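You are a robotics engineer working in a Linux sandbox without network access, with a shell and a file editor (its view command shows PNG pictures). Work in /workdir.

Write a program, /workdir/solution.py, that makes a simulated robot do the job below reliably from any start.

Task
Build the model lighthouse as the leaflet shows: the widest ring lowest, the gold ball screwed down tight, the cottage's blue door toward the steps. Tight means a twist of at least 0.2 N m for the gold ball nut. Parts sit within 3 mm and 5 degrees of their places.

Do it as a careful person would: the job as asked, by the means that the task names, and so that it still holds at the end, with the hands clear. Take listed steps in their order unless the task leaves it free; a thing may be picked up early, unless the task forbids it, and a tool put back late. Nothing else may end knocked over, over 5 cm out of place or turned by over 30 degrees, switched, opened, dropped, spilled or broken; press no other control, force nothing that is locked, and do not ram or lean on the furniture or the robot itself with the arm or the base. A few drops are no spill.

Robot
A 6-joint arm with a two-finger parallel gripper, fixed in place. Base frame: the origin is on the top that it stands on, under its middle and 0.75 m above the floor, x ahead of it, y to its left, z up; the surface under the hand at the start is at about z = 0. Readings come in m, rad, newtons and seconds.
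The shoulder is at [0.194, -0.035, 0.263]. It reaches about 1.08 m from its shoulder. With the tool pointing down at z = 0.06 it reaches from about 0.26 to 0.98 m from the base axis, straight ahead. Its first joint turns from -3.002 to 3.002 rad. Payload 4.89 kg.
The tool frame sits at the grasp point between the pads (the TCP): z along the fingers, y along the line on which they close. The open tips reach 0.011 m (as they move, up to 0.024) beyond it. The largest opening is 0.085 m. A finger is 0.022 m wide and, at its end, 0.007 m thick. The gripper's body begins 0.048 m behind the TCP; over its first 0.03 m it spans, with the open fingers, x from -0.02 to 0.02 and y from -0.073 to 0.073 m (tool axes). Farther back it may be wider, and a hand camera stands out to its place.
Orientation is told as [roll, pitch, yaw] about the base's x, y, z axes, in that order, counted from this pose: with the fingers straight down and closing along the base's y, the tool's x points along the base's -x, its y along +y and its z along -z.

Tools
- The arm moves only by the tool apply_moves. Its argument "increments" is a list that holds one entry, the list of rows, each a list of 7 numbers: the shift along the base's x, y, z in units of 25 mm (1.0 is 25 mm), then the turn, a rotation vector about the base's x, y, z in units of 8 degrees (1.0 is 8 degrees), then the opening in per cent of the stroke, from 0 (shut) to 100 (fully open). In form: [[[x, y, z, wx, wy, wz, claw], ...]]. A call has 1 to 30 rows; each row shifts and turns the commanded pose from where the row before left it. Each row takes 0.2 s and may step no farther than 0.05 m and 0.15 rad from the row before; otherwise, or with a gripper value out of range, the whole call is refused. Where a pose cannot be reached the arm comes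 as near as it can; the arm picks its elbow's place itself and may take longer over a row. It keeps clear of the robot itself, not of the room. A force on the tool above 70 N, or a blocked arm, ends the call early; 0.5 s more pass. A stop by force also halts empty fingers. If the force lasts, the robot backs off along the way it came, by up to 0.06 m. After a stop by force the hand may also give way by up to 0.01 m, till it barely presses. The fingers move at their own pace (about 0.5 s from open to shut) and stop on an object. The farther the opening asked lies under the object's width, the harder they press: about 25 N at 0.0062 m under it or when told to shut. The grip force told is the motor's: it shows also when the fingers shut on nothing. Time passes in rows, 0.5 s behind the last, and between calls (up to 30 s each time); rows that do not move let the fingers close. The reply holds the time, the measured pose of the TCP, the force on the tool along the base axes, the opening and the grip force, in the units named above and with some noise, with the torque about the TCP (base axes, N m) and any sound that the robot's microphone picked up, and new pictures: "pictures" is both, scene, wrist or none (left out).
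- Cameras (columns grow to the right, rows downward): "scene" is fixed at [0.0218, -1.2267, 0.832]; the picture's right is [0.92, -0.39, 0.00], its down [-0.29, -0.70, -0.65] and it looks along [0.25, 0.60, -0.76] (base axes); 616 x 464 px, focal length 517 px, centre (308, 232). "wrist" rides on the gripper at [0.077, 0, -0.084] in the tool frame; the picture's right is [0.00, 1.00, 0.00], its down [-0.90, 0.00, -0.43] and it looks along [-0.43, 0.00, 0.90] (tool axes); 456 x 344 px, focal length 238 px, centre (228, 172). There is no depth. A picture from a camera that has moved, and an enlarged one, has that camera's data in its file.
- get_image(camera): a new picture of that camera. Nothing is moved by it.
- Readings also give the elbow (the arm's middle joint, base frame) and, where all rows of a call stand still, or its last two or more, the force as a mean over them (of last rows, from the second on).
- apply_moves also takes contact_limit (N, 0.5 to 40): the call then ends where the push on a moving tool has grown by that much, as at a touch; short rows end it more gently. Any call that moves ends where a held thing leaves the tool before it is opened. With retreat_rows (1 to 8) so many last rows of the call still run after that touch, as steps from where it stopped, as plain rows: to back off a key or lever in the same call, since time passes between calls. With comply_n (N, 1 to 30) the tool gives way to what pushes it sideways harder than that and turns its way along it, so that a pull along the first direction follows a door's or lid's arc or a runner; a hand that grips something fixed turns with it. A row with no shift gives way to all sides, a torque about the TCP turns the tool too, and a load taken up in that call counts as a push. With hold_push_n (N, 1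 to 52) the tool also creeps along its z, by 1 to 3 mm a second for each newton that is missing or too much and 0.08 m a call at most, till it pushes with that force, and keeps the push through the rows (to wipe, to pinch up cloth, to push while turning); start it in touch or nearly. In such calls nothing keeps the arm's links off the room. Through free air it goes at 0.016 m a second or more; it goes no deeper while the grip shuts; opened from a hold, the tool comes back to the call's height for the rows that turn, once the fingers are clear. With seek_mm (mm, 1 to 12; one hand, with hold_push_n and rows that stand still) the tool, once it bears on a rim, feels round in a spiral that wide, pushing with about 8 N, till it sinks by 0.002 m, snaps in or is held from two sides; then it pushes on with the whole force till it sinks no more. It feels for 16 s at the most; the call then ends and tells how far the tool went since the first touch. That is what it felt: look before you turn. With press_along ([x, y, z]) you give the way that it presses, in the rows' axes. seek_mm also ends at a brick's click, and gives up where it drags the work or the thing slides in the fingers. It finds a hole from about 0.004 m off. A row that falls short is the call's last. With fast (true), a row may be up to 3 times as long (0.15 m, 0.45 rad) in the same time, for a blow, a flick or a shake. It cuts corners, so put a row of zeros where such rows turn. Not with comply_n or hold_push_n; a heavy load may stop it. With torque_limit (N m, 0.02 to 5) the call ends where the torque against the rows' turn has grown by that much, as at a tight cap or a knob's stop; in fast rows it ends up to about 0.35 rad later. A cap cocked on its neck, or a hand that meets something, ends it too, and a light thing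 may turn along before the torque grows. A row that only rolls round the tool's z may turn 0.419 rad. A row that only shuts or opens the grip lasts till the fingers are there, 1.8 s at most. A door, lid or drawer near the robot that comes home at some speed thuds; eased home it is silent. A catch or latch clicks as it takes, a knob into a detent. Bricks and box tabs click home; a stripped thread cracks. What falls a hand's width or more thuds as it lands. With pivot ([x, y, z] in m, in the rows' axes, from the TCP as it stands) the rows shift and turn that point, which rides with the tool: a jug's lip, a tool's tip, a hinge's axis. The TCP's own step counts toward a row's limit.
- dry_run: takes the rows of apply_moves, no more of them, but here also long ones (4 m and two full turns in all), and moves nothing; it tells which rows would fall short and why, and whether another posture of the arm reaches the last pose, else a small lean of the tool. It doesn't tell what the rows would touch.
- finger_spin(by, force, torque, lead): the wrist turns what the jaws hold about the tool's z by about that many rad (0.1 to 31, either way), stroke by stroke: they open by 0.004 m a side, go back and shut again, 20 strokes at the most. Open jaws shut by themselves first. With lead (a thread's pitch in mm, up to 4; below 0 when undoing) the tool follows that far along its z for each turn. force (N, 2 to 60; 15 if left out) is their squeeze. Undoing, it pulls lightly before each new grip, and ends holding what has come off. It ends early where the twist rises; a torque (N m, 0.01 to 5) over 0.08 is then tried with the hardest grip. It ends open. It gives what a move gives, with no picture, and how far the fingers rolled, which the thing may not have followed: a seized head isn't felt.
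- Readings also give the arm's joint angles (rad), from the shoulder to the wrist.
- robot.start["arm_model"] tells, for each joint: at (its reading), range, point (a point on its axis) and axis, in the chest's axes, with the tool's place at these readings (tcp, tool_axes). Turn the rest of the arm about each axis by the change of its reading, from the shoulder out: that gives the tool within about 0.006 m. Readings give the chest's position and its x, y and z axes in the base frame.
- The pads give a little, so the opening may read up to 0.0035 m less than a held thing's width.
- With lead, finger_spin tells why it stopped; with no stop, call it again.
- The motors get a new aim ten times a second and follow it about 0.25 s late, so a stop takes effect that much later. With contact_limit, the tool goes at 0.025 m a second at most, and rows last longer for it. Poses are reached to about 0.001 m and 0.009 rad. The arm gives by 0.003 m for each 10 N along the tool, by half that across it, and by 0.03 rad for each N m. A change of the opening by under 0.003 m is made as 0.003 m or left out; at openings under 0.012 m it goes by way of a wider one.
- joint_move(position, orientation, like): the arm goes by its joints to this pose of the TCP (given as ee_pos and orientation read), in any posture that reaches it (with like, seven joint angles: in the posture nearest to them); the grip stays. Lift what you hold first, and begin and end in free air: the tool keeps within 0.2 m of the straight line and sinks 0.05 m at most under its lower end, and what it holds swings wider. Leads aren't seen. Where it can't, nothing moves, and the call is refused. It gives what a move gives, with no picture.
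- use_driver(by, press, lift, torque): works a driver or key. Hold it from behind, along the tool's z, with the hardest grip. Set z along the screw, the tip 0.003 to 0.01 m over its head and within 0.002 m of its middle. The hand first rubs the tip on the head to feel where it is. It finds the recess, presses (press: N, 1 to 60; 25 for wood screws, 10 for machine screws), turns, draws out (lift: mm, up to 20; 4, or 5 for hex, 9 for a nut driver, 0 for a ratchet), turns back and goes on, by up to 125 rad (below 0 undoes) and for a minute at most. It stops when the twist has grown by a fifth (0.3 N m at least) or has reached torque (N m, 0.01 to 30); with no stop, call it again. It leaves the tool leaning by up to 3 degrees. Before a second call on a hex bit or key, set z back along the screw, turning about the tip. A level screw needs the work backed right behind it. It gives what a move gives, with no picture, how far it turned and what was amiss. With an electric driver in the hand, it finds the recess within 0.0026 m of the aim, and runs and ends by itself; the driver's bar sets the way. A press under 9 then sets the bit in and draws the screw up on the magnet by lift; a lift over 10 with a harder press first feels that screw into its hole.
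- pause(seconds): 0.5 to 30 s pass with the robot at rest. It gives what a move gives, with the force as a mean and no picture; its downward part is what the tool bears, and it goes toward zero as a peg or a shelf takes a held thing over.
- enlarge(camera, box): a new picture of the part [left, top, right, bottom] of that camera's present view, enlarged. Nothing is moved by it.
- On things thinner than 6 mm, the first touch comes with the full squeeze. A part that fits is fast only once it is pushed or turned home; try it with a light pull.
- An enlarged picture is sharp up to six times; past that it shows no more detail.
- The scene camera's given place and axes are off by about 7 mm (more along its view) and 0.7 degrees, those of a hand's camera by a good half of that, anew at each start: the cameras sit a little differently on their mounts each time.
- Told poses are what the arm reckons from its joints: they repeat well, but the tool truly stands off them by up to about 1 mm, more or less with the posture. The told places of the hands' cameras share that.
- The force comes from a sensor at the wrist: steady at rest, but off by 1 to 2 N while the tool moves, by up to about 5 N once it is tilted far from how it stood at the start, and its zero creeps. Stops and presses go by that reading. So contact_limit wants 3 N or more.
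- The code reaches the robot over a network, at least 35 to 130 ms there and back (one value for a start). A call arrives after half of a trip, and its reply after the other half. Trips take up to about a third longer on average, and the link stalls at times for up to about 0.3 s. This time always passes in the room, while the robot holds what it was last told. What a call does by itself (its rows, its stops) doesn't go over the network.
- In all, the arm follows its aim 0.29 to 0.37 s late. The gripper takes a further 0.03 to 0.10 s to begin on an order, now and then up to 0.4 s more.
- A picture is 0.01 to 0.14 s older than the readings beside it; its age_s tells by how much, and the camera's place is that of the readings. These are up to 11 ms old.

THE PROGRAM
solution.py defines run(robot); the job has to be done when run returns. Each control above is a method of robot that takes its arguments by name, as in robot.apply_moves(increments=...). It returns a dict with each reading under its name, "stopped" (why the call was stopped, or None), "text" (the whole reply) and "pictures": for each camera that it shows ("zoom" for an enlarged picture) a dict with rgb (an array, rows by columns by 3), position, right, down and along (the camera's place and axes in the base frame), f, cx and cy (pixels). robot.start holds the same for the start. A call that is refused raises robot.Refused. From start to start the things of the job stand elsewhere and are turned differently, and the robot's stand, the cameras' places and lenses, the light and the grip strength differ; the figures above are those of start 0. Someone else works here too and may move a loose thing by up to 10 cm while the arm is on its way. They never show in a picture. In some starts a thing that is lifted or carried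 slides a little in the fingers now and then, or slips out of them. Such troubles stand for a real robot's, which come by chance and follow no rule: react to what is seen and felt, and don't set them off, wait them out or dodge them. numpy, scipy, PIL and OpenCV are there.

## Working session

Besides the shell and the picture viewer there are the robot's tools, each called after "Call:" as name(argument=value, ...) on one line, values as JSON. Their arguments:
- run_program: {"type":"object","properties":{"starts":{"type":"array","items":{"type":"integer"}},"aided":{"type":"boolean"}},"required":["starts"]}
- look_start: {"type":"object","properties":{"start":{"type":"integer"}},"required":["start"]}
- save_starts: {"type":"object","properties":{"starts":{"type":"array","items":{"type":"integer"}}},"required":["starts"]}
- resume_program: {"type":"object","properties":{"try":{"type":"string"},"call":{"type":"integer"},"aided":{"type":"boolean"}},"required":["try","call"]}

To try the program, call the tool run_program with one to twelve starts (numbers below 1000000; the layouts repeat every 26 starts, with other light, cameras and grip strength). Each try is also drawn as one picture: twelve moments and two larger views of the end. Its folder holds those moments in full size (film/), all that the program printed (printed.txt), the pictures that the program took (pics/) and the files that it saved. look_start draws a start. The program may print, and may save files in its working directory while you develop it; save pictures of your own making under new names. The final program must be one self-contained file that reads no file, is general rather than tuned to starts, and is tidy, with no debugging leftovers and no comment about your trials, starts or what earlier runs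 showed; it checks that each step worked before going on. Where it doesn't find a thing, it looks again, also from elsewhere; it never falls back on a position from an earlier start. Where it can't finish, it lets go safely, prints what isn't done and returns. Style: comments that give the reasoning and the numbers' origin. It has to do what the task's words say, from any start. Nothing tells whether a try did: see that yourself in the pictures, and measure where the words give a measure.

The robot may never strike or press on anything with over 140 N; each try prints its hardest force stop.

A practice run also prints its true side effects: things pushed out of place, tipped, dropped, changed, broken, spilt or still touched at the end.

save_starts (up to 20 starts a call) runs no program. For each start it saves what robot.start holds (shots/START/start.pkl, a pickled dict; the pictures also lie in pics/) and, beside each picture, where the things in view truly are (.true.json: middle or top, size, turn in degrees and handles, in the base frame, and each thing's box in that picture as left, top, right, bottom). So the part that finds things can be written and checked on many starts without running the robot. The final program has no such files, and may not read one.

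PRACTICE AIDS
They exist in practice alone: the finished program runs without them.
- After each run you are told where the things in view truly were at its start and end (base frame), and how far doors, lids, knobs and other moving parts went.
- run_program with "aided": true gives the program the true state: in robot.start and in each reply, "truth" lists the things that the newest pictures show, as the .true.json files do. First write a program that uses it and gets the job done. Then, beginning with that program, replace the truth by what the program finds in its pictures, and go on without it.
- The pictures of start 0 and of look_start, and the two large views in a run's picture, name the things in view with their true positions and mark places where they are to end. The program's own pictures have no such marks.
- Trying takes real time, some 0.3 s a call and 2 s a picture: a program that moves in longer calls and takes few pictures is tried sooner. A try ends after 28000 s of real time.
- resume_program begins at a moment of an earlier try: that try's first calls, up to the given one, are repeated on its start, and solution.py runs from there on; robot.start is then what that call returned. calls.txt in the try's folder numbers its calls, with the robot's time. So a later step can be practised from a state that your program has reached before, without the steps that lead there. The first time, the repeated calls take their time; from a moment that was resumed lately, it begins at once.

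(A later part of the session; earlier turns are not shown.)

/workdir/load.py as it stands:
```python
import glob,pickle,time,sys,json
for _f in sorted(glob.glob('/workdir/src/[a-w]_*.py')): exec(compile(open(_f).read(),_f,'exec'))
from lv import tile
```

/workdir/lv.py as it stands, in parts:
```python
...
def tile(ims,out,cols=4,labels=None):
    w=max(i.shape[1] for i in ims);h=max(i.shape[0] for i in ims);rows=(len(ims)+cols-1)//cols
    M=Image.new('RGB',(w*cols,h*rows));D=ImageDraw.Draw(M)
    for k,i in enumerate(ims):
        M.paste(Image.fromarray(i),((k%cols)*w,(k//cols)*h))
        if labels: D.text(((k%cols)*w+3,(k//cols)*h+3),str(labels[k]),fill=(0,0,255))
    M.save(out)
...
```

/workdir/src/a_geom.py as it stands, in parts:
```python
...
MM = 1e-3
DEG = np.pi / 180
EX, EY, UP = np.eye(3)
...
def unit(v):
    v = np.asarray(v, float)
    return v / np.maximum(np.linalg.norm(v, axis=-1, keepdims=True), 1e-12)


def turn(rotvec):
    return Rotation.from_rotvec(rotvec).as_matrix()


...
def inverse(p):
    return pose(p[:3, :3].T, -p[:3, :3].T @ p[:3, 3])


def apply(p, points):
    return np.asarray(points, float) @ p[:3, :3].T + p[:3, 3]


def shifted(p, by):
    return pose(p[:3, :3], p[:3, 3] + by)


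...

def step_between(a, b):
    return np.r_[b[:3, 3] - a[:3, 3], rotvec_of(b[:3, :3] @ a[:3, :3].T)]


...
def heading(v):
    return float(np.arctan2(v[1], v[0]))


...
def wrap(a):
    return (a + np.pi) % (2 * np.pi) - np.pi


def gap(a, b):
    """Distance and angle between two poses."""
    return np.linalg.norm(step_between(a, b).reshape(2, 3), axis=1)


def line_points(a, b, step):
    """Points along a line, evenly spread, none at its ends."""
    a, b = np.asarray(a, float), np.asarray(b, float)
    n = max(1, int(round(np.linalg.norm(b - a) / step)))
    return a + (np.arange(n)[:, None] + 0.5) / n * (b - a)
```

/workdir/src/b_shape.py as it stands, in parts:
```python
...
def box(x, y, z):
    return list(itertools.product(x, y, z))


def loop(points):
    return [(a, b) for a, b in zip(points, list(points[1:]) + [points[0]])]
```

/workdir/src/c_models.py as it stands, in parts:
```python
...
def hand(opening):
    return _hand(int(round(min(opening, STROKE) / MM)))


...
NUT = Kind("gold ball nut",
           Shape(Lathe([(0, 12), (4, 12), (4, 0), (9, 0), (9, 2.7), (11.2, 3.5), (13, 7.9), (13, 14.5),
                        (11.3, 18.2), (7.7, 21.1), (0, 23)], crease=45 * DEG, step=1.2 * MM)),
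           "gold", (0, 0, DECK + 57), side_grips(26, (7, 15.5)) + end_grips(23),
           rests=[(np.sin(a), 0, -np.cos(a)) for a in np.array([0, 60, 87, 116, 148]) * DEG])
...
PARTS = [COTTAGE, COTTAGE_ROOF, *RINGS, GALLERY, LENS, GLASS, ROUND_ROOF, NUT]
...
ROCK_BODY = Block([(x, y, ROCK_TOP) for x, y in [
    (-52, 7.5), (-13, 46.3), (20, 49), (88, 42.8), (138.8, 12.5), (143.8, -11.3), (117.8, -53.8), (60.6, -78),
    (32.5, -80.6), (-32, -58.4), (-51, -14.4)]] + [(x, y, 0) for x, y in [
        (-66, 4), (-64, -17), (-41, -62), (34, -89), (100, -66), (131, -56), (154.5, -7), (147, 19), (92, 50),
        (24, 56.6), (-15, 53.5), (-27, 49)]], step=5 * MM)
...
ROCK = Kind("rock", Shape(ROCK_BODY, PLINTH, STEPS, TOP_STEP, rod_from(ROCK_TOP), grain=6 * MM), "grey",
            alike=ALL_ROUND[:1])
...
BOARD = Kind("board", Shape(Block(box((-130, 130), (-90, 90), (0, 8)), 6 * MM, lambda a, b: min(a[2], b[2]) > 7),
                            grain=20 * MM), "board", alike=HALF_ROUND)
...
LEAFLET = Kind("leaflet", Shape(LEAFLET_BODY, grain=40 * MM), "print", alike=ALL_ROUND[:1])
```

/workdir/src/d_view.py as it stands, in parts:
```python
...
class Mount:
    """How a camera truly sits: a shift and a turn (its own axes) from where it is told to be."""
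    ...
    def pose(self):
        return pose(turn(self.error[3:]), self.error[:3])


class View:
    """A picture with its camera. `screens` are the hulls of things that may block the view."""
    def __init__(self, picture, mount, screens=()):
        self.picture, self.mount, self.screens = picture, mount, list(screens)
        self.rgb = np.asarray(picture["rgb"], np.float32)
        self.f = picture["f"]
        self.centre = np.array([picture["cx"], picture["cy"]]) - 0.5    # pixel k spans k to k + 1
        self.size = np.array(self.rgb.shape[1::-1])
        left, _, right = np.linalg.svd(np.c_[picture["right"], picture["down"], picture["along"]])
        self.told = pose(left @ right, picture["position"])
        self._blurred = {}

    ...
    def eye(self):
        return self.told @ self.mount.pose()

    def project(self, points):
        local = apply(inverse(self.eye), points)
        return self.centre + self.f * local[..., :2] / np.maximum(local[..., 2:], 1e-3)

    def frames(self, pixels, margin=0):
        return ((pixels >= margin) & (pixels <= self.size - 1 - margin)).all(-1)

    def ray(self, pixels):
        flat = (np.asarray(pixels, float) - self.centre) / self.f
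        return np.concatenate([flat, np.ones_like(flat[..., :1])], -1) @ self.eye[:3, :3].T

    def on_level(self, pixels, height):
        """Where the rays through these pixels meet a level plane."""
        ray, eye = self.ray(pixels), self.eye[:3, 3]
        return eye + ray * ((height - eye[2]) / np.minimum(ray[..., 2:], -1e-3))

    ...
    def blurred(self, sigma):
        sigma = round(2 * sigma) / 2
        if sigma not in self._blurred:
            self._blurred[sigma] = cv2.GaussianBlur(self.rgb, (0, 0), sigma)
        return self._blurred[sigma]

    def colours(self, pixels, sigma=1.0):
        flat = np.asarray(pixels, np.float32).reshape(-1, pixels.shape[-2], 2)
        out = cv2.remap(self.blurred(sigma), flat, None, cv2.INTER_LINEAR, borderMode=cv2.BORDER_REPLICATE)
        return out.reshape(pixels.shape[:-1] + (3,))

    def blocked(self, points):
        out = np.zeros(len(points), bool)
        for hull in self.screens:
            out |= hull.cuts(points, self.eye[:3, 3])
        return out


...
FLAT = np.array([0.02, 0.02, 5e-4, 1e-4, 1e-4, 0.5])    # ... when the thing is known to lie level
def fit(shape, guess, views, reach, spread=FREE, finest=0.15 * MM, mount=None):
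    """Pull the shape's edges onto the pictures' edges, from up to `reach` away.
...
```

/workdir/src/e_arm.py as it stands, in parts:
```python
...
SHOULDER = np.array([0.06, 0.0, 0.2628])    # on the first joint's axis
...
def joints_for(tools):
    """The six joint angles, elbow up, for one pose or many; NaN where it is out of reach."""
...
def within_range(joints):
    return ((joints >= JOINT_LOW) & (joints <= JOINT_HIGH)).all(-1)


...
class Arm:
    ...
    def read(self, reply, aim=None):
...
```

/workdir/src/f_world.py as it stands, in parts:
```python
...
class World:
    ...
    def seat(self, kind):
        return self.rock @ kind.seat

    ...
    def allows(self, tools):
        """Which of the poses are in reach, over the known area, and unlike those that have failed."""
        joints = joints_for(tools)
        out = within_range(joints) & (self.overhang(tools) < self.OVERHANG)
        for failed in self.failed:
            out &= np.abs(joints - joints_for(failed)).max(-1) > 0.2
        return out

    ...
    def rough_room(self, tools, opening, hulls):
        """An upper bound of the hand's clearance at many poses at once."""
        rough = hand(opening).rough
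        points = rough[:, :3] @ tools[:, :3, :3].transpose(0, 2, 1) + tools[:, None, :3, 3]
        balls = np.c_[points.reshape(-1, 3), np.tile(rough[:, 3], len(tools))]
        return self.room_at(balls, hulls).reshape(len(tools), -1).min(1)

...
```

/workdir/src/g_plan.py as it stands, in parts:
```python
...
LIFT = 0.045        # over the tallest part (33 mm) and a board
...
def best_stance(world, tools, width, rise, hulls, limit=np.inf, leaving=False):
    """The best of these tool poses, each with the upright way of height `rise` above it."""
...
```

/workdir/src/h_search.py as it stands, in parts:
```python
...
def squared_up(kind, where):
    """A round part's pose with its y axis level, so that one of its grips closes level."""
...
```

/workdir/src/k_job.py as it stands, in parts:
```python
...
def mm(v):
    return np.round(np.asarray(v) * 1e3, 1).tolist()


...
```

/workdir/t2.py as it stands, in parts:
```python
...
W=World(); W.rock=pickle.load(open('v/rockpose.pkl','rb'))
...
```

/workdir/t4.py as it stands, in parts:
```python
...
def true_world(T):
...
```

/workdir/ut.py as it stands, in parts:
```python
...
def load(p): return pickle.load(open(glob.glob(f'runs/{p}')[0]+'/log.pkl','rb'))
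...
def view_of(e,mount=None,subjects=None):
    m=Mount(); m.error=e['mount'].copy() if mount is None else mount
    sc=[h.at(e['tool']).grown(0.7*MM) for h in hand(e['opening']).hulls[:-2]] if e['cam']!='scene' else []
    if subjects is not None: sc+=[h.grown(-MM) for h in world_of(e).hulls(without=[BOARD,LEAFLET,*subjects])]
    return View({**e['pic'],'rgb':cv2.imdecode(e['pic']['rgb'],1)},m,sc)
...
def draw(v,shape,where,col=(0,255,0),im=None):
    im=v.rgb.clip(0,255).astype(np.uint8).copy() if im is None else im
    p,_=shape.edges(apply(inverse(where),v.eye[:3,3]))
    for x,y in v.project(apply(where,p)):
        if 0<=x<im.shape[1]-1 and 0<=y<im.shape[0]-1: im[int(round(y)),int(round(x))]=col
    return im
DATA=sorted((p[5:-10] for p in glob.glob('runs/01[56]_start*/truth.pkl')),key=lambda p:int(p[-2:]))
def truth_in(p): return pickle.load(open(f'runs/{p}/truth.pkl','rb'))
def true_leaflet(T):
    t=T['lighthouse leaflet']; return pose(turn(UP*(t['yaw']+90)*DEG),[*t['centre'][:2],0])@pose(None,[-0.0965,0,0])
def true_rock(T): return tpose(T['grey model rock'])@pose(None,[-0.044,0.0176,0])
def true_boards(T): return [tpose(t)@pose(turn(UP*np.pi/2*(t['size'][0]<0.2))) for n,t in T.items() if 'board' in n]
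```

```bash
cd /workdir && cat > u2.py <<'EOF'
exec(open('t4.py').read().split("if __name__")[0])
for p in DATA:
    s=int(p[-2:])%26
    if s not in (3,7,10,17,18,22): continue
    T=truth_in(p); W=true_world(T); nut=W.loose[NUT]; W.loose={NUT:squared_up(NUT,nut)}; W.built=PARTS[:-1]
    grips=[g for g in NUT.grips if g.tool[2,2]<-0.999]
    hulls=W.hulls(without=[NUT]); g=grips[0]
    put=best_stance(W,W.seat(NUT)@NUT.alike@g.tool,g.width,0.042,hulls,leaving=True)
    take=best_stance(W,W.loose[NUT]@NUT.alike@g.tool,g.width,LIFT,hulls)
    tools=W.loose[NUT]@NUT.alike@g.tool
    print(s,T['gold ball nut']['tilt'],put.cost,take.cost,'nut in leaflet frame',apply(inverse(W.leaflet),nut[:3,3]),np.hypot(*(nut[:2,3]-SHOULDER[:2])),within_range(joints_for(tools)).sum(),W.allows(tools).sum(), W.rough_room(tools,g.width,hulls).max())
EOF
python3 u2.py
```

```text
3 0 0.14982842937739949 inf nut in leaflet frame [-0.154 -0.124  0.008] 0.9326996234314653 0 0 0.0010000000000000044
7 0 0.16502291453108262 inf nut in leaflet frame [-0.177 -0.107  0.008] 0.9343414171190357 0 0 0.0010000000000000044
10 0 0.1601139817516153 inf nut in leaflet frame [-0.151 -0.102  0.008] 0.9248643979830417 0 0 0.0010000000000000044
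17 0 0.144884475335184 inf nut in leaflet frame [-0.167 -0.108  0.008] 0.9336511731889158 0 0 0.0010000000000000026
18 0 0.1591329924592492 inf nut in leaflet frame [-0.197 -0.108  0.008] 0.9305418572251345 0 0 0.0010000000000000044
22 0 0.16495591213023003 inf nut in leaflet frame [-0.225 -0.12   0.008] 0.9357348410539417 0 0 0.0010000000000000044
```

```bash
cd /workdir && cat > u3.py <<'EOF'
exec(open('ut.py').read())
def col(v,pts):
    px=v.project(pts); ok=v.frames(px)&~v.blocked(pts)
    return np.median(v.colours(px[ok]),0) if ok.sum()>5 else np.full(3,np.nan)
g=np.array(box(np.linspace(-1,1,9),np.linspace(-1,1,9),(0,)))
for p in DATA[:14]:
    L=load(p); T=truth_in(p)
    for e in [e for e in L['log'] if 'survey' in e['stack']][1:3]:
        v=view_of(e)
        rock=col(v,apply(true_rock(T),g*[.05,.03,0]+[.04,-.015,.024])); b=col(v,np.vstack([apply(B,g*[.11,.07,0]+[0,0,.008]) for B in true_boards(T)]))
        tab=col(v,apply(true_rock(T),g*[.2,.2,0])); lf=col(v,apply(true_leaflet(T),g[:,:1]*[.04,0,.055]+g*[0,.2,0]+[.04,0,.058]))
        print(p[-2:],*['%s b/r %.2f g/r %.2f |'%(np.round(c).astype(int) if np.isfinite(c).all() else '-',c[2]/c[0],c[1]/c[0]) for c in (tab,b,rock,lf)])
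EOF
python3 u3.py
```

```text
52 [155 105  37] b/r 0.24 g/r 0.68 | [169 131  79] b/r 0.47 g/r 0.77 | [142 136 118] b/r 0.83 g/r 0.96 | [199 191 172] b/r 0.86 g/r 0.95 |
52 [156 108  49] b/r 0.32 g/r 0.69 | [168 126  75] b/r 0.45 g/r 0.75 | [139 134 115] b/r 0.82 g/r 0.96 | [189 177 160] b/r 0.85 g/r 0.94 |
53 [193 127  48] b/r 0.25 g/r 0.66 | [198 152  95] b/r 0.48 g/r 0.77 | [153 147 133] b/r 0.87 g/r 0.96 | [242 231 215] b/r 0.89 g/r 0.95 |
53 [174 119  65] b/r 0.37 g/r 0.68 | [184 141  89] b/r 0.48 g/r 0.77 | [144 138 123] b/r 0.86 g/r 0.96 | [146 122  96] b/r 0.66 g/r 0.84 |
54 [200 133  45] b/r 0.22 g/r 0.67 | [204 144  83] b/r 0.41 g/r 0.71 | [181 164 134] b/r 0.74 g/r 0.91 | [235 212 181] b/r 0.77 g/r 0.90 |
54 [214 141  60] b/r 0.28 g/r 0.66 | [215 157  89] b/r 0.41 g/r 0.73 | [183 164 133] b/r 0.73 g/r 0.90 | [242 214 182] b/r 0.75 g/r 0.88 |
55 [212 143  55] b/r 0.26 g/r 0.67 | [209 162 101] b/r 0.48 g/r 0.78 | - b/r nan g/r nan | [239 229 207] b/r 0.87 g/r 0.96 |
55 [213 147  67] b/r 0.32 g/r 0.69 | [207 159  99] b/r 0.48 g/r 0.77 | [178 172 148] b/r 0.83 g/r 0.96 | [242 233 209] b/r 0.86 g/r 0.96 |
56 [166 103  23] b/r 0.14 g/r 0.62 | [175 123  57] b/r 0.33 g/r 0.70 | [152 134 106] b/r 0.70 g/r 0.89 | [239 213 179] b/r 0.75 g/r 0.89 |
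56 [163 101  27] b/r 0.17 g/r 0.62 | [173 125  63] b/r 0.36 g/r 0.73 | [140 125  98] b/r 0.70 g/r 0.89 | [169 145 115] b/r 0.68 g/r 0.86 |
57 [185 129  52] b/r 0.28 g/r 0.70 | [202 159  97] b/r 0.48 g/r 0.79 | [162 159 139] b/r 0.86 g/r 0.98 | [218 213 195] b/r 0.90 g/r 0.98 |
57 [187 135  71] b/r 0.38 g/r 0.72 | [189 152  91] b/r 0.48 g/r 0.80 | [155 153 133] b/r 0.86 g/r 0.98 | [197 192 174] b/r 0.88 g/r 0.98 |
58 [194 127  43] b/r 0.22 g/r 0.66 | [194 148  84] b/r 0.43 g/r 0.76 | [173 164 137] b/r 0.79 g/r 0.95 | [227 214 187] b/r 0.82 g/r 0.94 |
58 [200 134  64] b/r 0.32 g/r 0.67 | [196 151  85] b/r 0.44 g/r 0.77 | [169 160 133] b/r 0.79 g/r 0.95 | - b/r nan g/r nan |
59 [156 109  40] b/r 0.25 g/r 0.70 | [172 141  91] b/r 0.53 g/r 0.82 | - b/r nan g/r nan | [223 232 223] b/r 1.00 g/r 1.04 |
59 [160 112  52] b/r 0.33 g/r 0.70 | [171 143  90] b/r 0.53 g/r 0.83 | [137 141 130] b/r 0.95 g/r 1.03 | [222 231 224] b/r 1.01 g/r 1.04 |
60 [190 130  49] b/r 0.26 g/r 0.68 | [200 162 101] b/r 0.50 g/r 0.81 | [159 159 140] b/r 0.88 g/r 1.00 | [243 242 225] b/r 0.93 g/r 1.00 |
60 [182 127  61] b/r 0.33 g/r 0.70 | [185 151  94] b/r 0.51 g/r 0.81 | [150 149 132] b/r 0.88 g/r 1.00 | - b/r nan g/r nan |
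61 [211 141  59] b/r 0.28 g/r 0.66 | [198 156  92] b/r 0.47 g/r 0.79 | - b/r nan g/r nan | [246 234 209] b/r 0.85 g/r 0.95 |
61 [203 140  76] b/r 0.38 g/r 0.69 | [203 159  94] b/r 0.46 g/r 0.78 | [170 163 138] b/r 0.81 g/r 0.96 | [221 211 186] b/r 0.84 g/r 0.95 |
62 [149  98  32] b/r 0.21 g/r 0.65 | [164 125  76] b/r 0.46 g/r 0.76 | [122 117 107] b/r 0.88 g/r 0.97 | [223 215 206] b/r 0.92 g/r 0.96 |
62 [173 118  56] b/r 0.32 g/r 0.68 | [183 141  88] b/r 0.48 g/r 0.77 | [147 141 130] b/r 0.88 g/r 0.96 | [228 220 212] b/r 0.93 g/r 0.97 |
63 [182 117  39] b/r 0.21 g/r 0.64 | [195 149  86] b/r 0.44 g/r 0.77 | [161 153 132] b/r 0.82 g/r 0.95 | [233 219 197] b/r 0.85 g/r 0.94 |
63 [186 126  59] b/r 0.32 g/r 0.68 | [202 155  91] b/r 0.45 g/r 0.77 | [161 152 131] b/r 0.82 g/r 0.95 | [193 180 159] b/r 0.82 g/r 0.93 |
64 [158 102  28] b/r 0.18 g/r 0.65 | [169 129  71] b/r 0.42 g/r 0.76 | [137 127 105] b/r 0.77 g/r 0.93 | [206 191 166] b/r 0.80 g/r 0.93 |
64 [179 119  49] b/r 0.27 g/r 0.66 | [183 142  80] b/r 0.44 g/r 0.77 | [147 136 112] b/r 0.76 g/r 0.93 | - b/r nan g/r nan |
65 [168 112  39] b/r 0.23 g/r 0.67 | [191 146  87] b/r 0.46 g/r 0.76 | [150 141 121] b/r 0.81 g/r 0.94 | [222 212 190] b/r 0.86 g/r 0.95 |
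65 [216 146  71] b/r 0.33 g/r 0.68 | [228 173 102] b/r 0.45 g/r 0.76 | [182 172 146] b/r 0.81 g/r 0.95 | - b/r nan g/r nan |
```

```bash
cd /workdir && cat > src/h_sweep.py <<'EOF'


# ----------------------------------------------------------------------------
# Finding the large things (rock, boards, leaflet) anywhere on the table
# ----------------------------------------------------------------------------

def paleness(colours):
    """Blue over red: about 0.25 on the table, 0.45 on a board, and 0.7 to 1 on grey and white."""
    return np.minimum(colours[..., 2] / np.maximum(colours[..., 0], 40), 0.75)


def wood_paleness(colours):
    pale = paleness(colours)
    return np.where((pale < 0.65) & (colours[..., 1] > 0.55 * colours[..., 0]), pale, np.nan)


def rim_pairs(corners, width):
    """Pairs of points, one just inside and one just outside, round an anticlockwise outline (mm)."""
    pairs = []
    for a, b in loop(np.array(corners) * MM):
        out = unit(np.cross(b - a, UP))
        pairs += [(point - width * out, point + width * out) for point in line_points(a, b, 0.025)]
    return np.array(pairs)


class Landmark:
    """A large thing, known by how much paler it is than what lies round it."""

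    def __init__(self, kind, pairs, measure, contrast):
        self.kind, self.pairs, self.measure, self.contrast = kind, pairs, measure, contrast

    def sweep(self, views, centre, half=0.65, cell=6 * MM):
        """Try its outline at every place and turn. Yields the best poses, each well apart from the others."""
        margin = int(np.linalg.norm(self.pairs[..., :2], axis=-1).max() / cell) + 2
        count = 2 * int(half / cell) + 1
        steps = (np.arange(count + 2 * margin) - margin - count // 2) * cell
        grid = np.stack(np.broadcast_arrays(centre[0] + steps[:, None], centre[1] + steps, 0), -1)

        @functools.lru_cache(None)
        def layer(height):
            points, total, number = grid + height * UP, 0, 0
            for view in views:
                pixels = view.project(points)
                value = self.measure(view.colours(pixels))
                seen = view.shows(pixels) & ~np.isnan(value)
                total, number = total + np.where(seen, value, 0), number + seen
            return (np.where(number > 0, total, np.nan) / np.maximum(number, 1) / self.contrast).astype(np.float32)

        def under(point):
            i, j = np.round(point[:2] / cell).astype(int) + margin
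            return layer(round(point[2], 2))[i:i + count, j:j + count]

        turns = np.arange(0, 360 // len(self.kind.alike), 4) * DEG
        scores = np.array([sum(np.nan_to_num(np.clip(under(inner) - under(outer), -1, 1))
                               for inner, outer in self.pairs @ turn(a * UP).T) for a in turns]) / len(self.pairs)
        while scores.max() > 0.2:
            k, i, j = np.unravel_index(scores.argmax(), scores.shape)
            yield float(scores.max()), pose(turn(turns[k] * UP), grid[i + margin, j + margin])
            apart = np.abs(wrap((turns - turns[k]) * len(self.kind.alike))) > 45 * DEG
            scores[~apart, max(i - 10, 0):i + 11, max(j - 10, 0):j + 11] = 0


def leaflet_pairs():
    """Along its foot, and up both sides. The face is sampled twice as deep, to pass over the print."""
    rise = np.array([191, 0, 266]) / 266
    foot = [(20 * rise + y * EY, -18 * EX + y * EY) for y in np.linspace(-195, 195, 14)]
    sides = [(z * rise + s * 192 * EY, z * rise + s * 230 * EY) for s in (-1, 1) for z in (20, 40, 60, 90, 120)]
    return np.array(foot + sides) * MM


ROCK_SIGN = Landmark(ROCK, rim_pairs(ROCK_BODY.corners[ROCK_BODY.corners[:, 2] == 0] / MM + 10 * UP, 12 * MM),
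                     paleness, 0.35)
BOARD_SIGN = Landmark(BOARD, rim_pairs([(-130, -90, 8), (130, -90, 8), (130, 90, 8), (-130, 90, 8)], 10 * MM),
                      wood_paleness, 0.12)
LEAFLET_SIGN = Landmark(LEAFLET, leaflet_pairs(), paleness, 0.35)
EOF
python3 - <<'EOF'
import re
s=open('/workdir/src/d_view.py').read()
s=s.replace('''    def blocked(self, points):''','''    def shows(self, pixels):
        """Which of these pixels are in the picture and not taken up by the hand."""
        if self._open is None:
            every = np.stack(np.meshgrid(*[np.arange(0, n, 4) for n in self.size]), -1)
            near = self.eye[:3, 3] + 0.15 * unit(self.ray(every))
            self._open = ~self.blocked(near.reshape(-1, 3)).reshape(every.shape[:2])
            self._open = cv2.erode(self._open.astype(np.uint8), np.ones((5, 5), np.uint8)) > 0
        cells = np.clip(pixels / 4 + 0.5, 0, np.array(self._open.shape[::-1]) - 1).astype(int)
        return self.frames(pixels) & self._open[cells[..., 1], cells[..., 0]]

    def blocked(self, points):''').replace("self._blurred = {}","self._blurred, self._open = {}, None")
open('/workdir/src/d_view.py','w').write(s)
EOF
cat > u4.py <<'EOF'
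exec(open('ut.py').read())
def err(a,b,kind):
    return min((gap(a@al,b) for al in kind.alike),key=lambda g:g[1])*[1e3,1/DEG]
for p in DATA:
    L=load(p); T=truth_in(p); t=time.time()
    views=[view_of(e) for e in L['log'] if 'survey' in e['stack']]
    sc=View(L['start']['pictures']['scene'],Mount()); mid=sc.on_level(sc.centre,0)
    out=[]
    for sign,tr,n in ((ROCK_SIGN,[true_rock(T)],3),(BOARD_SIGN,true_boards(T),3),(LEAFLET_SIGN,[true_leaflet(T)],3)):
        o=[]
        for s,P in itertools.islice(sign.sweep(views,mid),n):
            f=fit(sign.kind.shape,P,views,12*MM,FLAT,1.5*MM)
            e=min((err(f.pose,q,sign.kind) for q in tr),key=lambda g:g[0])
            o.append('%.2f/%.2f'%(s,f.score)+('*%d,%d'%tuple(e) if e[0]<30 and e[1]<20 else ''))
        out.append(' '.join(o))
    print(p[-2:],' | '.join(out),round(time.time()-t,1),flush=True)
EOF
python3 u4.py
```

```text
52 0.98/0.16 0.98/0.60*3,0 0.66/0.15 | 0.97/0.78*6,0 0.78/0.66*4,0 0.52/0.35 | 0.77/0.72*1,0 0.75/0.61 0.73/0.41 1.5
53 0.95/0.59*4,1 0.95/0.17 0.64/0.17 | 0.93/0.70*8,0 0.76/0.58*5,0 0.55/0.21 | 0.74/0.64*3,0 0.74/0.30 0.70/0.54 1.5
54 1.00/0.22 0.97/0.67*0,0 0.65/0.15 | 0.92/0.83*2,0 0.89/0.73*4,0 0.51/0.55 | 0.85/0.73*5,0 0.73/0.23 0.67/0.62 1.5
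55 0.95/0.58*2,1 0.95/0.20 0.65/0.13 | 0.91/0.71*5,0 0.77/0.70*2,0 0.50/0.50 | 0.75/0.81*2,0 0.71/0.32 0.64/0.16 1.4
56 0.99/0.63*1,0 0.98/0.18 0.64/0.17 | 0.93/0.85*0,0 0.79/0.71*0,0 0.63/0.33 | 0.77/0.71*7,0 0.77/0.39 0.74/0.42 1.5
57 0.97/0.16 0.96/0.44*5,5 0.64/0.16 | 0.92/0.70*6,0 0.76/0.61*6,0 0.53/0.49 | 0.79/0.55*1,2 0.72/0.64 0.71/0.33 1.4
58 0.98/0.15 0.97/0.30*3,10 0.61/0.10 | 0.93/0.85*5,0 0.88/0.55*6,0 0.55/0.36 | 0.76/0.76*6,0 0.74/0.28 0.72/0.59 1.5
59 0.97/0.19 0.96/0.65*3,1 0.66/0.12 | 0.97/0.62*9,0 0.79/0.64*5,0 0.58/0.28 | 0.77/0.75*3,0 0.69/0.49 0.67/0.51 1.5
60 0.99/0.23 0.96/0.70*1,0 0.63/0.12 | 0.94/0.88*3,0 0.74/0.70*3,0 0.51/0.45 | 0.77/0.29 0.76/0.77*4,0 0.69/0.18 1.4
61 0.95/0.61*8,0 0.93/0.20 0.66/0.16 | 0.92/0.79*9,0 0.82/0.35*1,3 0.55/0.71 | 0.82/0.55*1,1 0.76/0.27 0.66/0.63 1.4
62 0.99/0.17 0.96/0.58*4,0 0.67/0.09 | 0.94/0.77*3,0 0.68/0.51*3,0 0.50/0.46 | 0.70/0.27*21,0 0.67/0.55 0.66/0.65 1.4
63 1.00/0.19 0.97/0.60*1,0 0.65/0.18 | 0.89/0.63*2,0 0.74/0.61*2,0 0.52/0.39 | 0.74/0.73*6,0 0.74/0.58 0.73/0.62 1.4
64 1.00/0.14 0.98/0.59*5,1 0.66/0.15 | 0.94/0.84*3,0 0.74/0.60*2,0 0.53/0.48 | 0.77/0.26 0.76/0.65*3,0 0.75/0.71 1.4
65 0.95/0.31*3,5 0.93/0.15 0.64/0.11 | 0.90/0.54*12,0 0.88/0.64*8,0 0.51/0.36 | 0.73/0.29 0.71/0.71*7,0 0.71/0.35 1.4
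66 0.96/0.52*3,3 0.90/0.17 0.55/0.12 | 0.95/0.65*3,0 0.82/0.61*2,1 0.52/0.27 | 0.77/0.65*3,0 0.71/0.59 0.66/0.30 1.5
67 0.99/0.18 0.98/0.45*3,2 0.64/0.15 | 0.97/0.82*6,0 0.77/0.56*4,0 0.55/0.44 | 0.73/0.49*1,1 0.72/0.35 0.70/0.62 1.5
69 0.99/0.68*0,0 0.97/0.17 0.65/0.16 | 1.00/0.95*0,0 0.77/0.63*1,0 0.57/0.74 | 0.78/0.69*6,0 0.72/0.47 0.68/0.53 1.5
70 0.94/0.57*6,0 0.88/0.15 0.65/0.17 | 0.91/0.74*6,0 0.74/0.36*6,0 0.55/0.50 | 0.80/0.54*6,0 0.76/0.09 0.73/0.34 1.5
71 0.96/0.63*2,0 0.95/0.18 0.62/0.15 | 0.89/0.61*3,0 0.88/0.78*1,0 0.55/0.37 | 0.78/0.67*3,0 0.73/0.39 0.70/0.63 1.5
72 0.98/0.17 0.96/0.61*2,1 0.65/0.13 | 0.79/0.71*4,0 0.76/0.45*5,0 0.51/0.37 | 0.79/0.78*5,0 0.77/0.29 0.64/0.25 1.5
73 0.99/0.58*6,0 0.97/0.17 0.66/0.14 | 0.91/0.70*7,0 0.87/0.62*10,0 0.55/0.36 | 0.82/0.61*6,0 0.73/0.21 0.65/0.67 1.6
74 0.95/0.44*5,3 0.91/0.19 0.65/0.16 | 0.94/0.78*5,0 0.82/0.44*10,0 0.57/0.39 | 0.79/0.50*6,0 0.72/0.17 0.62/0.24 1.5
76 0.97/0.21 0.96/0.66*0,0 0.64/0.15 | 0.93/0.74*2,0 0.86/0.72*2,0 0.53/0.31 | 0.76/0.69*4,0 0.73/0.61 0.67/0.24 1.6
```

```bash
cd /workdir && cat > src/h_sweep.py <<'EOF'


# ----------------------------------------------------------------------------
# Finding the large things (rock, boards, leaflet) anywhere on the table
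# ----------------------------------------------------------------------------

def paleness(rgb):
    """Blue over red: about 0.25 on the table, 0.45 on a board, and 0.7 to 1 on grey and white."""
    return np.minimum(rgb[..., 2] / np.maximum(rgb[..., 0], 40), 0.75)


def wood_paleness(rgb):
    pale = paleness(rgb)
    return np.where((pale < 0.65) & (rgb[..., 1] > 0.55 * rgb[..., 0]), pale, np.nan)


def printed_paper(rgb):
    """1 where a bright pale sheet bears print. The wall has no print, and the floor is darker."""
    grey = rgb.mean(2)
    paper = (paleness(rgb) > 0.65) & (grey > 0.75 * np.percentile(rgb[..., 0], 90))
    ink = cv2.morphologyEx(grey, cv2.MORPH_BLACKHAT, np.ones((9, 9), np.uint8)) > 0.25 * grey
    sheet = cv2.morphologyEx(paper.astype(np.uint8), cv2.MORPH_CLOSE, np.ones((15, 15), np.uint8))
    return sheet * np.minimum(cv2.blur((ink * sheet).astype(np.float32), (41, 41)) / 0.05, 1)


def rim_pairs(corners, width):
    """Pairs of points, one just inside and one just outside, round an anticlockwise outline (mm)."""
    pairs = []
    for a, b in loop(np.array(corners) * MM):
        out = unit(np.cross(b - a, UP))
        pairs += [(point - width * out, point + width * out) for point in line_points(a, b, 0.025)]
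    return np.array(pairs)


def leaflet_pairs():
    """Along its foot and up both sides, and from its face to the table in front."""
    rise = np.array([191, 0, 266]) / 266
    face = [(z * rise + y * EY, -18 * EX + y * EY) for y in np.linspace(-190, 190, 12) for z in (20, 80)]
    sides = [(z * rise + s * 190 * EY, z * rise + s * 232 * EY) for s in (-1, 1) for z in range(20, 180, 20)]
    return np.array(face + sides) * MM


class Landmark:
    """A large thing, known by how much more of some `measure` it shows than what lies round it."""

    def __init__(self, kind, pairs, measure, contrast):
        self.kind, self.pairs, self.measure, self.contrast = kind, pairs, measure, contrast

    def sweep(self, views, centre, half=0.65, cell=6 * MM):
        """Try its outline at every place and turn. Yields the best poses, each well apart from the others."""
        margin = int(np.linalg.norm(self.pairs[..., :2], axis=-1).max() / cell) + 2
        count = 2 * int(half / cell) + 1
        steps = (np.arange(count + 2 * margin) - margin - count // 2) * cell
        grid = np.stack(np.broadcast_arrays(centre[0] + steps[:, None], centre[1] + steps, 0), -1)
        images = [self.measure(view.blurred(0.5)).astype(np.float32) / self.contrast for view in views]

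        @functools.lru_cache(None)
        def layer(height):
            total, number = 0, 0
            for view, image in zip(views, images):
                pixels = view.project(grid + height * UP).astype(np.float32)
                value = cv2.remap(image, pixels, None, cv2.INTER_LINEAR)
                seen = view.shows(pixels) & ~np.isnan(value)
                total, number = total + np.where(seen, value, 0), number + seen
            return (np.where(number > 0, total, np.nan) / np.maximum(number, 1)).astype(np.float32)

        def under(point):
            i, j = np.round(point[:2] / cell).astype(int) + margin
            return layer(round(point[2], 2))[i:i + count, j:j + count]

        turns = np.arange(0, 360 // len(self.kind.alike), 4) * DEG
        scores = np.array([sum(np.nan_to_num(np.clip(under(inner) - under(outer), -1, 1))
                               for inner, outer in self.pairs @ turn(a * UP).T) for a in turns]) / len(self.pairs)
        while scores.max() > 0.2:
            k, i, j = np.unravel_index(scores.argmax(), scores.shape)
            yield float(scores.max()), pose(turn(turns[k] * UP), grid[i + margin, j + margin])
            apart = np.abs(wrap((turns - turns[k]) * len(self.kind.alike))) > 45 * DEG
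            scores[~apart, max(i - 10, 0):i + 11, max(j - 10, 0):j + 11] = 0

    def refit(self, where, views):
        """Fit its edges, starting from a few poses round this rough one."""
        middle = apply(where, self.kind.shape.middle)
        starts = [turned_about(where, middle, a * DEG * UP) for a in (0, -4, 4, -9, 9)]
        starts += [shifted(where, 0.018 * side * where[:3, 1]) for side in (-1, 1)]
        return max((fit(self.kind.shape, start, views, 9 * MM, FLAT, 1.5 * MM) for start in starts),
                   key=lambda one: one.score)


ROCK_SIGN = Landmark(ROCK, rim_pairs(ROCK_BODY.corners[ROCK_BODY.corners[:, 2] == 0] / MM + 10 * UP, 12 * MM),
                     paleness, 0.35)
BOARD_SIGN = Landmark(BOARD, rim_pairs([(-130, -90, 8), (130, -90, 8), (130, 90, 8), (-130, 90, 8)], 10 * MM),
                      wood_paleness, 0.12)
LEAFLET_SIGN = Landmark(LEAFLET, leaflet_pairs(), printed_paper, 0.8)
EOF
python3 - <<'EOF'
s=open('/workdir/src/a_geom.py').read()
s=s.replace('''def step_between(a, b):''','''def turned_about(p, pivot, rotvec):
    rot = turn(rotvec)
    return pose(rot, pivot - rot @ pivot) @ p


def step_between(a, b):''')
open('/workdir/src/a_geom.py','w').write(s)
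EOF
sed -i 's/f=fit(sign.kind.shape,P,views,12\*MM,FLAT,1.5\*MM)/f=sign.refit(P,views)/' u4.py && python3 u4.py
```

```text
52 0.98/0.16 0.98/0.60*3,0 0.67/0.09 | 0.96/0.78*5,0 0.76/0.66*4,0 0.51/0.36 | 0.82/0.73*2,0 0.67/0.36 0.62/0.47 5.0
53 0.95/0.59*4,1 0.93/0.19 0.64/0.16 | 0.91/0.70*7,0 0.74/0.58*5,0 0.53/0.49 | 0.82/0.71*3,0 0.66/0.48 0.62/0.29 4.6
54 1.00/0.22 0.97/0.67*0,0 0.65/0.13 | 0.88/0.84*2,0 0.85/0.73*4,0 0.51/0.55 | 0.81/0.74*2,0 0.69/0.49 0.58/0.41 4.9
55 0.95/0.58*2,1 0.95/0.20 0.65/0.17 | 0.87/0.74*4,0 0.74/0.70*2,0 0.50/0.35 | 0.72/0.81*2,0 0.55/0.47 0.53/0.51 4.6
56 0.99/0.19 0.98/0.63*1,0 0.64/0.17 | 0.93/0.85*0,0 0.77/0.72*0,0 0.58/0.39 | 0.86/0.74*10,0 0.65/0.45 0.63/0.26 5.0
57 0.97/0.16 0.96/0.49*5,0 0.64/0.16 | 0.92/0.71*6,0 0.74/0.55*6,0 0.51/0.25 | 0.81/0.67*8,0 0.67/0.51 0.65/0.34 5.0
58 0.98/0.17 0.97/0.49*3,0 0.62/0.14 | 0.95/0.85*5,0 0.85/0.62*5,0 0.52/0.48 | 0.87/0.76*6,0 0.65/0.52 0.59/0.23 5.0
59 0.98/0.19 0.96/0.65*3,1 0.66/0.13 | 0.94/0.75*8,0 0.79/0.64*5,0 0.55/0.28 | 0.81/0.75*3,0 0.59/0.32 0.58/0.22 5.1
60 0.99/0.22 0.96/0.70*1,0 0.64/0.15 | 0.93/0.88*3,0 0.74/0.70*3,0 0.49/0.45 | 0.93/0.77*4,0 0.67/0.47 0.66/0.52 5.2
61 0.95/0.61*8,0 0.93/0.21 0.66/0.17 | 0.91/0.79*9,0 0.81/0.56*7,0 0.50/0.50 | 0.86/0.56*8,0 0.61/0.28 0.55/0.33 5.2
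62 0.99/0.18 0.96/0.58*4,0 0.68/0.16 | 0.89/0.77*3,0 0.68/0.51*3,0 0.48/0.33 | 0.78/0.68*11,0 0.64/0.23 0.59/0.45 5.1
63 1.00/0.19 0.97/0.60*1,0 0.66/0.19 | 0.88/0.64*4,0 0.74/0.58*3,0 0.51/0.33 | 0.80/0.72*6,0 0.62/0.48 0.62/0.29 4.9
64 1.00/0.18 0.99/0.65*1,0 0.66/0.16 | 0.94/0.84*3,0 0.74/0.62*2,0 0.52/0.47 | 0.91/0.68*4,0 0.69/0.27 0.62/0.43 4.8
65 0.95/0.43*10,0 0.94/0.17 0.64/0.15 | 0.93/0.53*11,0 0.85/0.64*8,0 0.50/0.37*12,5 | 0.78/0.47*3,2 0.62/0.32 0.60/0.36 4.9
66 0.96/0.52*6,0 0.90/0.17 0.59/0.13 | 0.97/0.63*5,0 0.82/0.62*8,0 0.52/0.27 | 0.83/0.67*3,0 0.68/0.49 0.56/0.27 4.9
67 0.99/0.18 0.98/0.46*3,2 0.64/0.20 | 0.97/0.82*6,0 0.79/0.61*5,0 0.51/0.55 | 0.76/0.64*7,0 0.72/0.49 0.59/0.29 4.7
69 0.99/0.68*0,0 0.97/0.17 0.65/0.17 | 1.00/0.95*0,0 0.76/0.64*1,0 0.55/0.74 | 0.79/0.69*6,0 0.64/0.25 0.61/0.52 4.5
70 0.94/0.57*6,0 0.88/0.15 0.66/0.19 | 0.92/0.74*6,0 0.73/0.45*7,0 0.55/0.50 | 0.86/0.56*10,0 0.60/0.21 0.58/0.27 4.7
71 0.97/0.64*2,1 0.96/0.19 0.63/0.16 | 0.87/0.72*3,0 0.85/0.79*1,0 0.55/0.37 | 0.87/0.68*6,0 0.70/0.49 0.63/0.30 4.8
72 0.98/0.20 0.96/0.61*2,1 0.65/0.13 | 0.81/0.71*4,0 0.74/0.45*5,0 0.55/0.40 | 0.72/0.78*5,0 0.67/0.38 0.64/0.47 5.0
73 0.99/0.58*6,0 0.98/0.19 0.66/0.19 | 0.88/0.70*7,0 0.88/0.63*10,0 0.54/0.36 | 0.81/0.61*6,0 0.64/0.35 0.58/0.30 5.3
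74 0.96/0.60*5,0 0.92/0.19 0.65/0.16 | 0.94/0.78*5,0 0.83/0.65*8,0 0.54/0.39 | 0.76/0.50*6,0 0.62/0.24 0.57/0.29 5.3
76 0.97/0.21 0.96/0.66*0,0 0.63/0.17 | 0.88/0.72*2,0 0.82/0.74*2,0 0.51/0.43 | 0.77/0.69*4,0 0.65/0.31 0.61/0.39 5.4
```

```bash
cd /workdir && cat > u5.py <<'EOF'
exec(open('ut.py').read())
ims=[]
for p in DATA:
    L=load(p); T=truth_in(p); t=time.time(); m=L['log'][-1]['mount']
    views=[view_of(e,m) for e in L['log'] if 'survey' in e['stack']]
    sc=View(L['start']['pictures']['scene'],Mount()); mid=sc.on_level(sc.centre,0)
    s,P=next(LEAFLET_SIGN.sweep(views,mid)); f=LEAFLET_SIGN.refit(P,views); TL=true_leaflet(T)
    d=inverse(TL)@f.pose
    bs=[BOARD_SIGN.refit(B,views) for B in true_boards(T)]
    print(p[-2:],'mount',mm(m[:3]),np.round(m[3:]/DEG,2),'leaflet %.2f %.2f'%(s,f.score),mm(d[:3,3]),round(heading(d[:3,0])/DEG,1),'boards',[(round(b.score,2),mm((b.pose-B)[:2,3])) for b,B in zip(bs,true_boards(T))],'rock',mm((L['log'][-1]['rock']-true_rock(T))[:2,3]))
    if p[-2:] in('56','62'): ims+=[cv2.resize(draw(v,LEAFLET.shape,f.pose,im=draw(v,LEAFLET.shape,TL,(255,0,255))),None,fx=2,fy=2,interpolation=cv2.INTER_NEAREST) for v in views[:2]]
tile(ims,'v/a.png',2)
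EOF
python3 u5.py
```

```text
52 mount [-6.7, 4.6, -12.6] [0.05 0.58 0.15] leaflet 0.82 0.75 [2.3, -6.1, 0.2] -0.0 boards [(0.75, [-0.5, 1.7]), (0.89, [1.6, 0.5])] rock [0.8, 0.4]
53 mount [2.9, 3.3, -5.4] [-0.13  0.02  0.53] leaflet 0.81 0.73 [1.3, -5.5, 0.4] -0.2 boards [(0.73, [0.7, 0.7]), (0.83, [-0.4, -0.0])] rock [0.7, -0.1]
54 mount [0.7, -2.1, -3.6] [-0.42  0.12  0.01] leaflet 0.81 0.73 [0.1, 2.5, 2.1] 0.1 boards [(0.86, [-0.7, 2.0]), (0.78, [0.1, 1.4])] rock [0.4, -0.7]
55 mount [0.3, -3.6, 3.7] [0.02 0.04 0.01] leaflet 0.71 0.88 [-1.6, -2.4, 2.1] -0.1 boards [(0.72, [-0.2, -1.0]), (0.78, [-1.6, -0.5])] rock [-0.9, 0.4]
56 mount [0.7, 2.5, 0.7] [0.5  0.16 0.1 ] leaflet 0.86 0.77 [2.1, -6.5, -1.0] 0.3 boards [(0.75, [0.2, 1.3]), (0.88, [0.1, -0.4])] rock [0.1, 0.8]
57 mount [-2.2, -5.5, -4.0] [-0.2   0.68  0.29] leaflet 0.81 0.72 [1.1, -4.1, -0.7] -0.4 boards [(0.67, [-0.0, 0.2]), (0.85, [0.7, -0.1])] rock [-0.5, -0.7]
58 mount [-0.7, -3.8, -5.2] [ 0.15 -0.15  0.12] leaflet 0.87 0.74 [0.7, -3.9, 0.5] -0.1 boards [(0.76, [0.5, 0.8]), (0.92, [-0.0, -0.1])] rock [0.1, 0.2]
59 mount [-2.8, 2.0, -10.3] [-0.5   0.37  0.22] leaflet 0.81 0.70 [-0.5, -5.1, 0.1] -0.1 boards [(0.72, [-1.2, -0.1]), (0.84, [-2.4, 0.6])] rock [-0.1, 0.9]
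60 mount [-1.1, 3.1, -4.7] [-0.05  0.02  0.03] leaflet 0.93 0.73 [-0.2, 0.1, 1.1] 0.1 boards [(0.72, [-0.9, -0.6]), (0.9, [-1.1, 0.5])] rock [-1.2, 0.4]
61 mount [5.7, 3.0, 1.5] [ 0.39  0.27 -0.07] leaflet 0.87 0.80 [-0.8, 0.6, 2.2] -0.2 boards [(0.76, [-0.1, 0.3]), (0.8, [-1.1, -0.0])] rock [-0.9, -0.5]
62 mount [1.0, 2.5, 3.9] [0.04 0.34 0.23] leaflet 0.78 0.72 [-0.7, -5.3, 0.3] 0.0 boards [(0.81, [-1.2, -0.3]), (0.57, [-1.6, 0.5])] rock [-0.5, 0.7]
63 mount [0.8, 1.3, -2.3] [-0.47  0.08  0.19] leaflet 0.80 0.72 [1.7, -4.5, 1.4] -0.2 boards [(0.68, [-0.2, 0.4]), (0.72, [0.4, -0.5])] rock [-0.3, -0.2]
64 mount [0.3, 1.4, -4.7] [-0.29 -0.23 -0.04] leaflet 0.91 0.70 [1.2, -5.6, 0.1] -0.1 boards [(0.69, [0.2, 1.5]), (0.88, [0.1, 0.0])] rock [0.6, -0.1]
65 mount [-0.9, -2.7, -10.3] [ 0.49 -0.11  0.12] leaflet 0.79 0.75 [0.1, -7.6, 0.2] -0.0 boards [(0.85, [-0.4, -1.1]), (0.75, [-0.2, -3.3])] rock [-1.0, -0.4]
66 mount [-2.9, 1.0, 2.6] [-0.13 -0.22  0.  ] leaflet 0.84 0.74 [0.2, -3.2, 1.1] -0.3 boards [(0.84, [0.3, 1.9]), (0.8, [-1.0, 0.7])] rock [-0.1, 1.6]
67 mount [-0.3, 5.5, 4.9] [ 0.31 -0.41 -0.26] leaflet 0.80 0.75 [1.9, -7.6, -0.1] -0.1 boards [(0.89, [0.3, -0.7]), (0.69, [-0.3, -0.1])] rock [-1.8, -0.0]
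69 mount [-1.6, 1.5, 1.6] [ 0.04  0.16 -0.05] leaflet 0.80 0.73 [-0.0, 1.1, 1.6] 0.4 boards [(0.64, [0.5, 0.9]), (0.96, [0.5, 1.3])] rock [-0.3, 0.3]
70 mount [-4.0, 1.2, 0.4] [ 0.01 -0.35 -0.23] leaflet 0.88 0.75 [1.2, 3.9, 0.1] -0.1 boards [(0.63, [-0.5, 0.4]), (0.77, [-1.4, 0.0])] rock [0.4, 0.3]
71 mount [1.3, 0.2, 1.2] [-0.39 -0.17 -0.13] leaflet 0.88 0.68 [2.8, 5.6, -0.5] 0.3 boards [(0.81, [-1.0, -0.3]), (0.76, [-0.0, -0.6])] rock [-0.2, -2.0]
72 mount [-1.6, -0.9, -4.9] [-0.23 -0.43 -0.26] leaflet 0.72 0.78 [1.1, 2.9, 0.3] -0.3 boards [(0.65, [-0.4, -0.3]), (0.76, [0.2, -1.1])] rock [-1.5, -1.3]
73 mount [-1.6, 4.6, -5.8] [-0.38 -0.09  0.51] leaflet 0.83 0.78 [1.0, 3.1, 0.3] -0.1 boards [(0.8, [-0.2, 0.6]), (0.74, [-0.2, -0.5])] rock [0.6, 0.3]
74 mount [2.0, 1.2, -6.2] [ 0.51 -0.16  0.41] leaflet 0.77 0.75 [0.5, 3.5, 0.3] -0.1 boards [(0.83, [-1.4, 0.4]), (0.81, [-1.1, -1.4])] rock [0.0, -0.1]
76 mount [-8.0, 2.9, -0.9] [0.18 0.9  0.4 ] leaflet 0.76 0.68 [-2.0, 3.4, 0.2] 0.4 boards [(0.67, [-0.3, -0.7]), (0.69, [-1.8, 0.0])] rock [-1.8, -0.4]
```

```bash
cd /workdir && cat > u6.py <<'EOF'
exec(open('ut.py').read())
ims=[]
for p in DATA:
    if p[-2:] not in ('65','56','76','59'): continue
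    L=load(p); T=truth_in(p)
    e=[e for e in L['log'] if 'scan' in e['stack'] and not e['zoom']]
    B=[b for b in e if np.linalg.norm(b['tool'][:2,3]-T['yellow lens']['centre'][:2])==min(np.linalg.norm(b['tool'][:2,3]-T['yellow lens']['centre'][:2]) for b in e)][0]
    v=view_of(B); im=v.rgb.astype(np.uint8)
    med=cv2.medianBlur(im,61).astype(np.float32)
    lg=np.log(v.blurred(0.7)+20); d=lg-np.log(med+20)
    ch=np.linalg.norm(d-d.mean(2,keepdims=True),axis=2)
    g=np.sqrt(sum((cv2.Sobel(lg,-1,a,1-a,scale=1/8)**2).sum(2) for a in (0,1)))
    G=lambda x:np.dstack([np.clip(x*255,0,255).astype(np.uint8)]*3)
    ims+=[im,G(np.linalg.norm(d,axis=2)/1.0),G(ch/0.5),G(g/0.25)]
tile(ims,'v/a.png',4)
EOF
python3 u6.py
```

```text
(no output)
```

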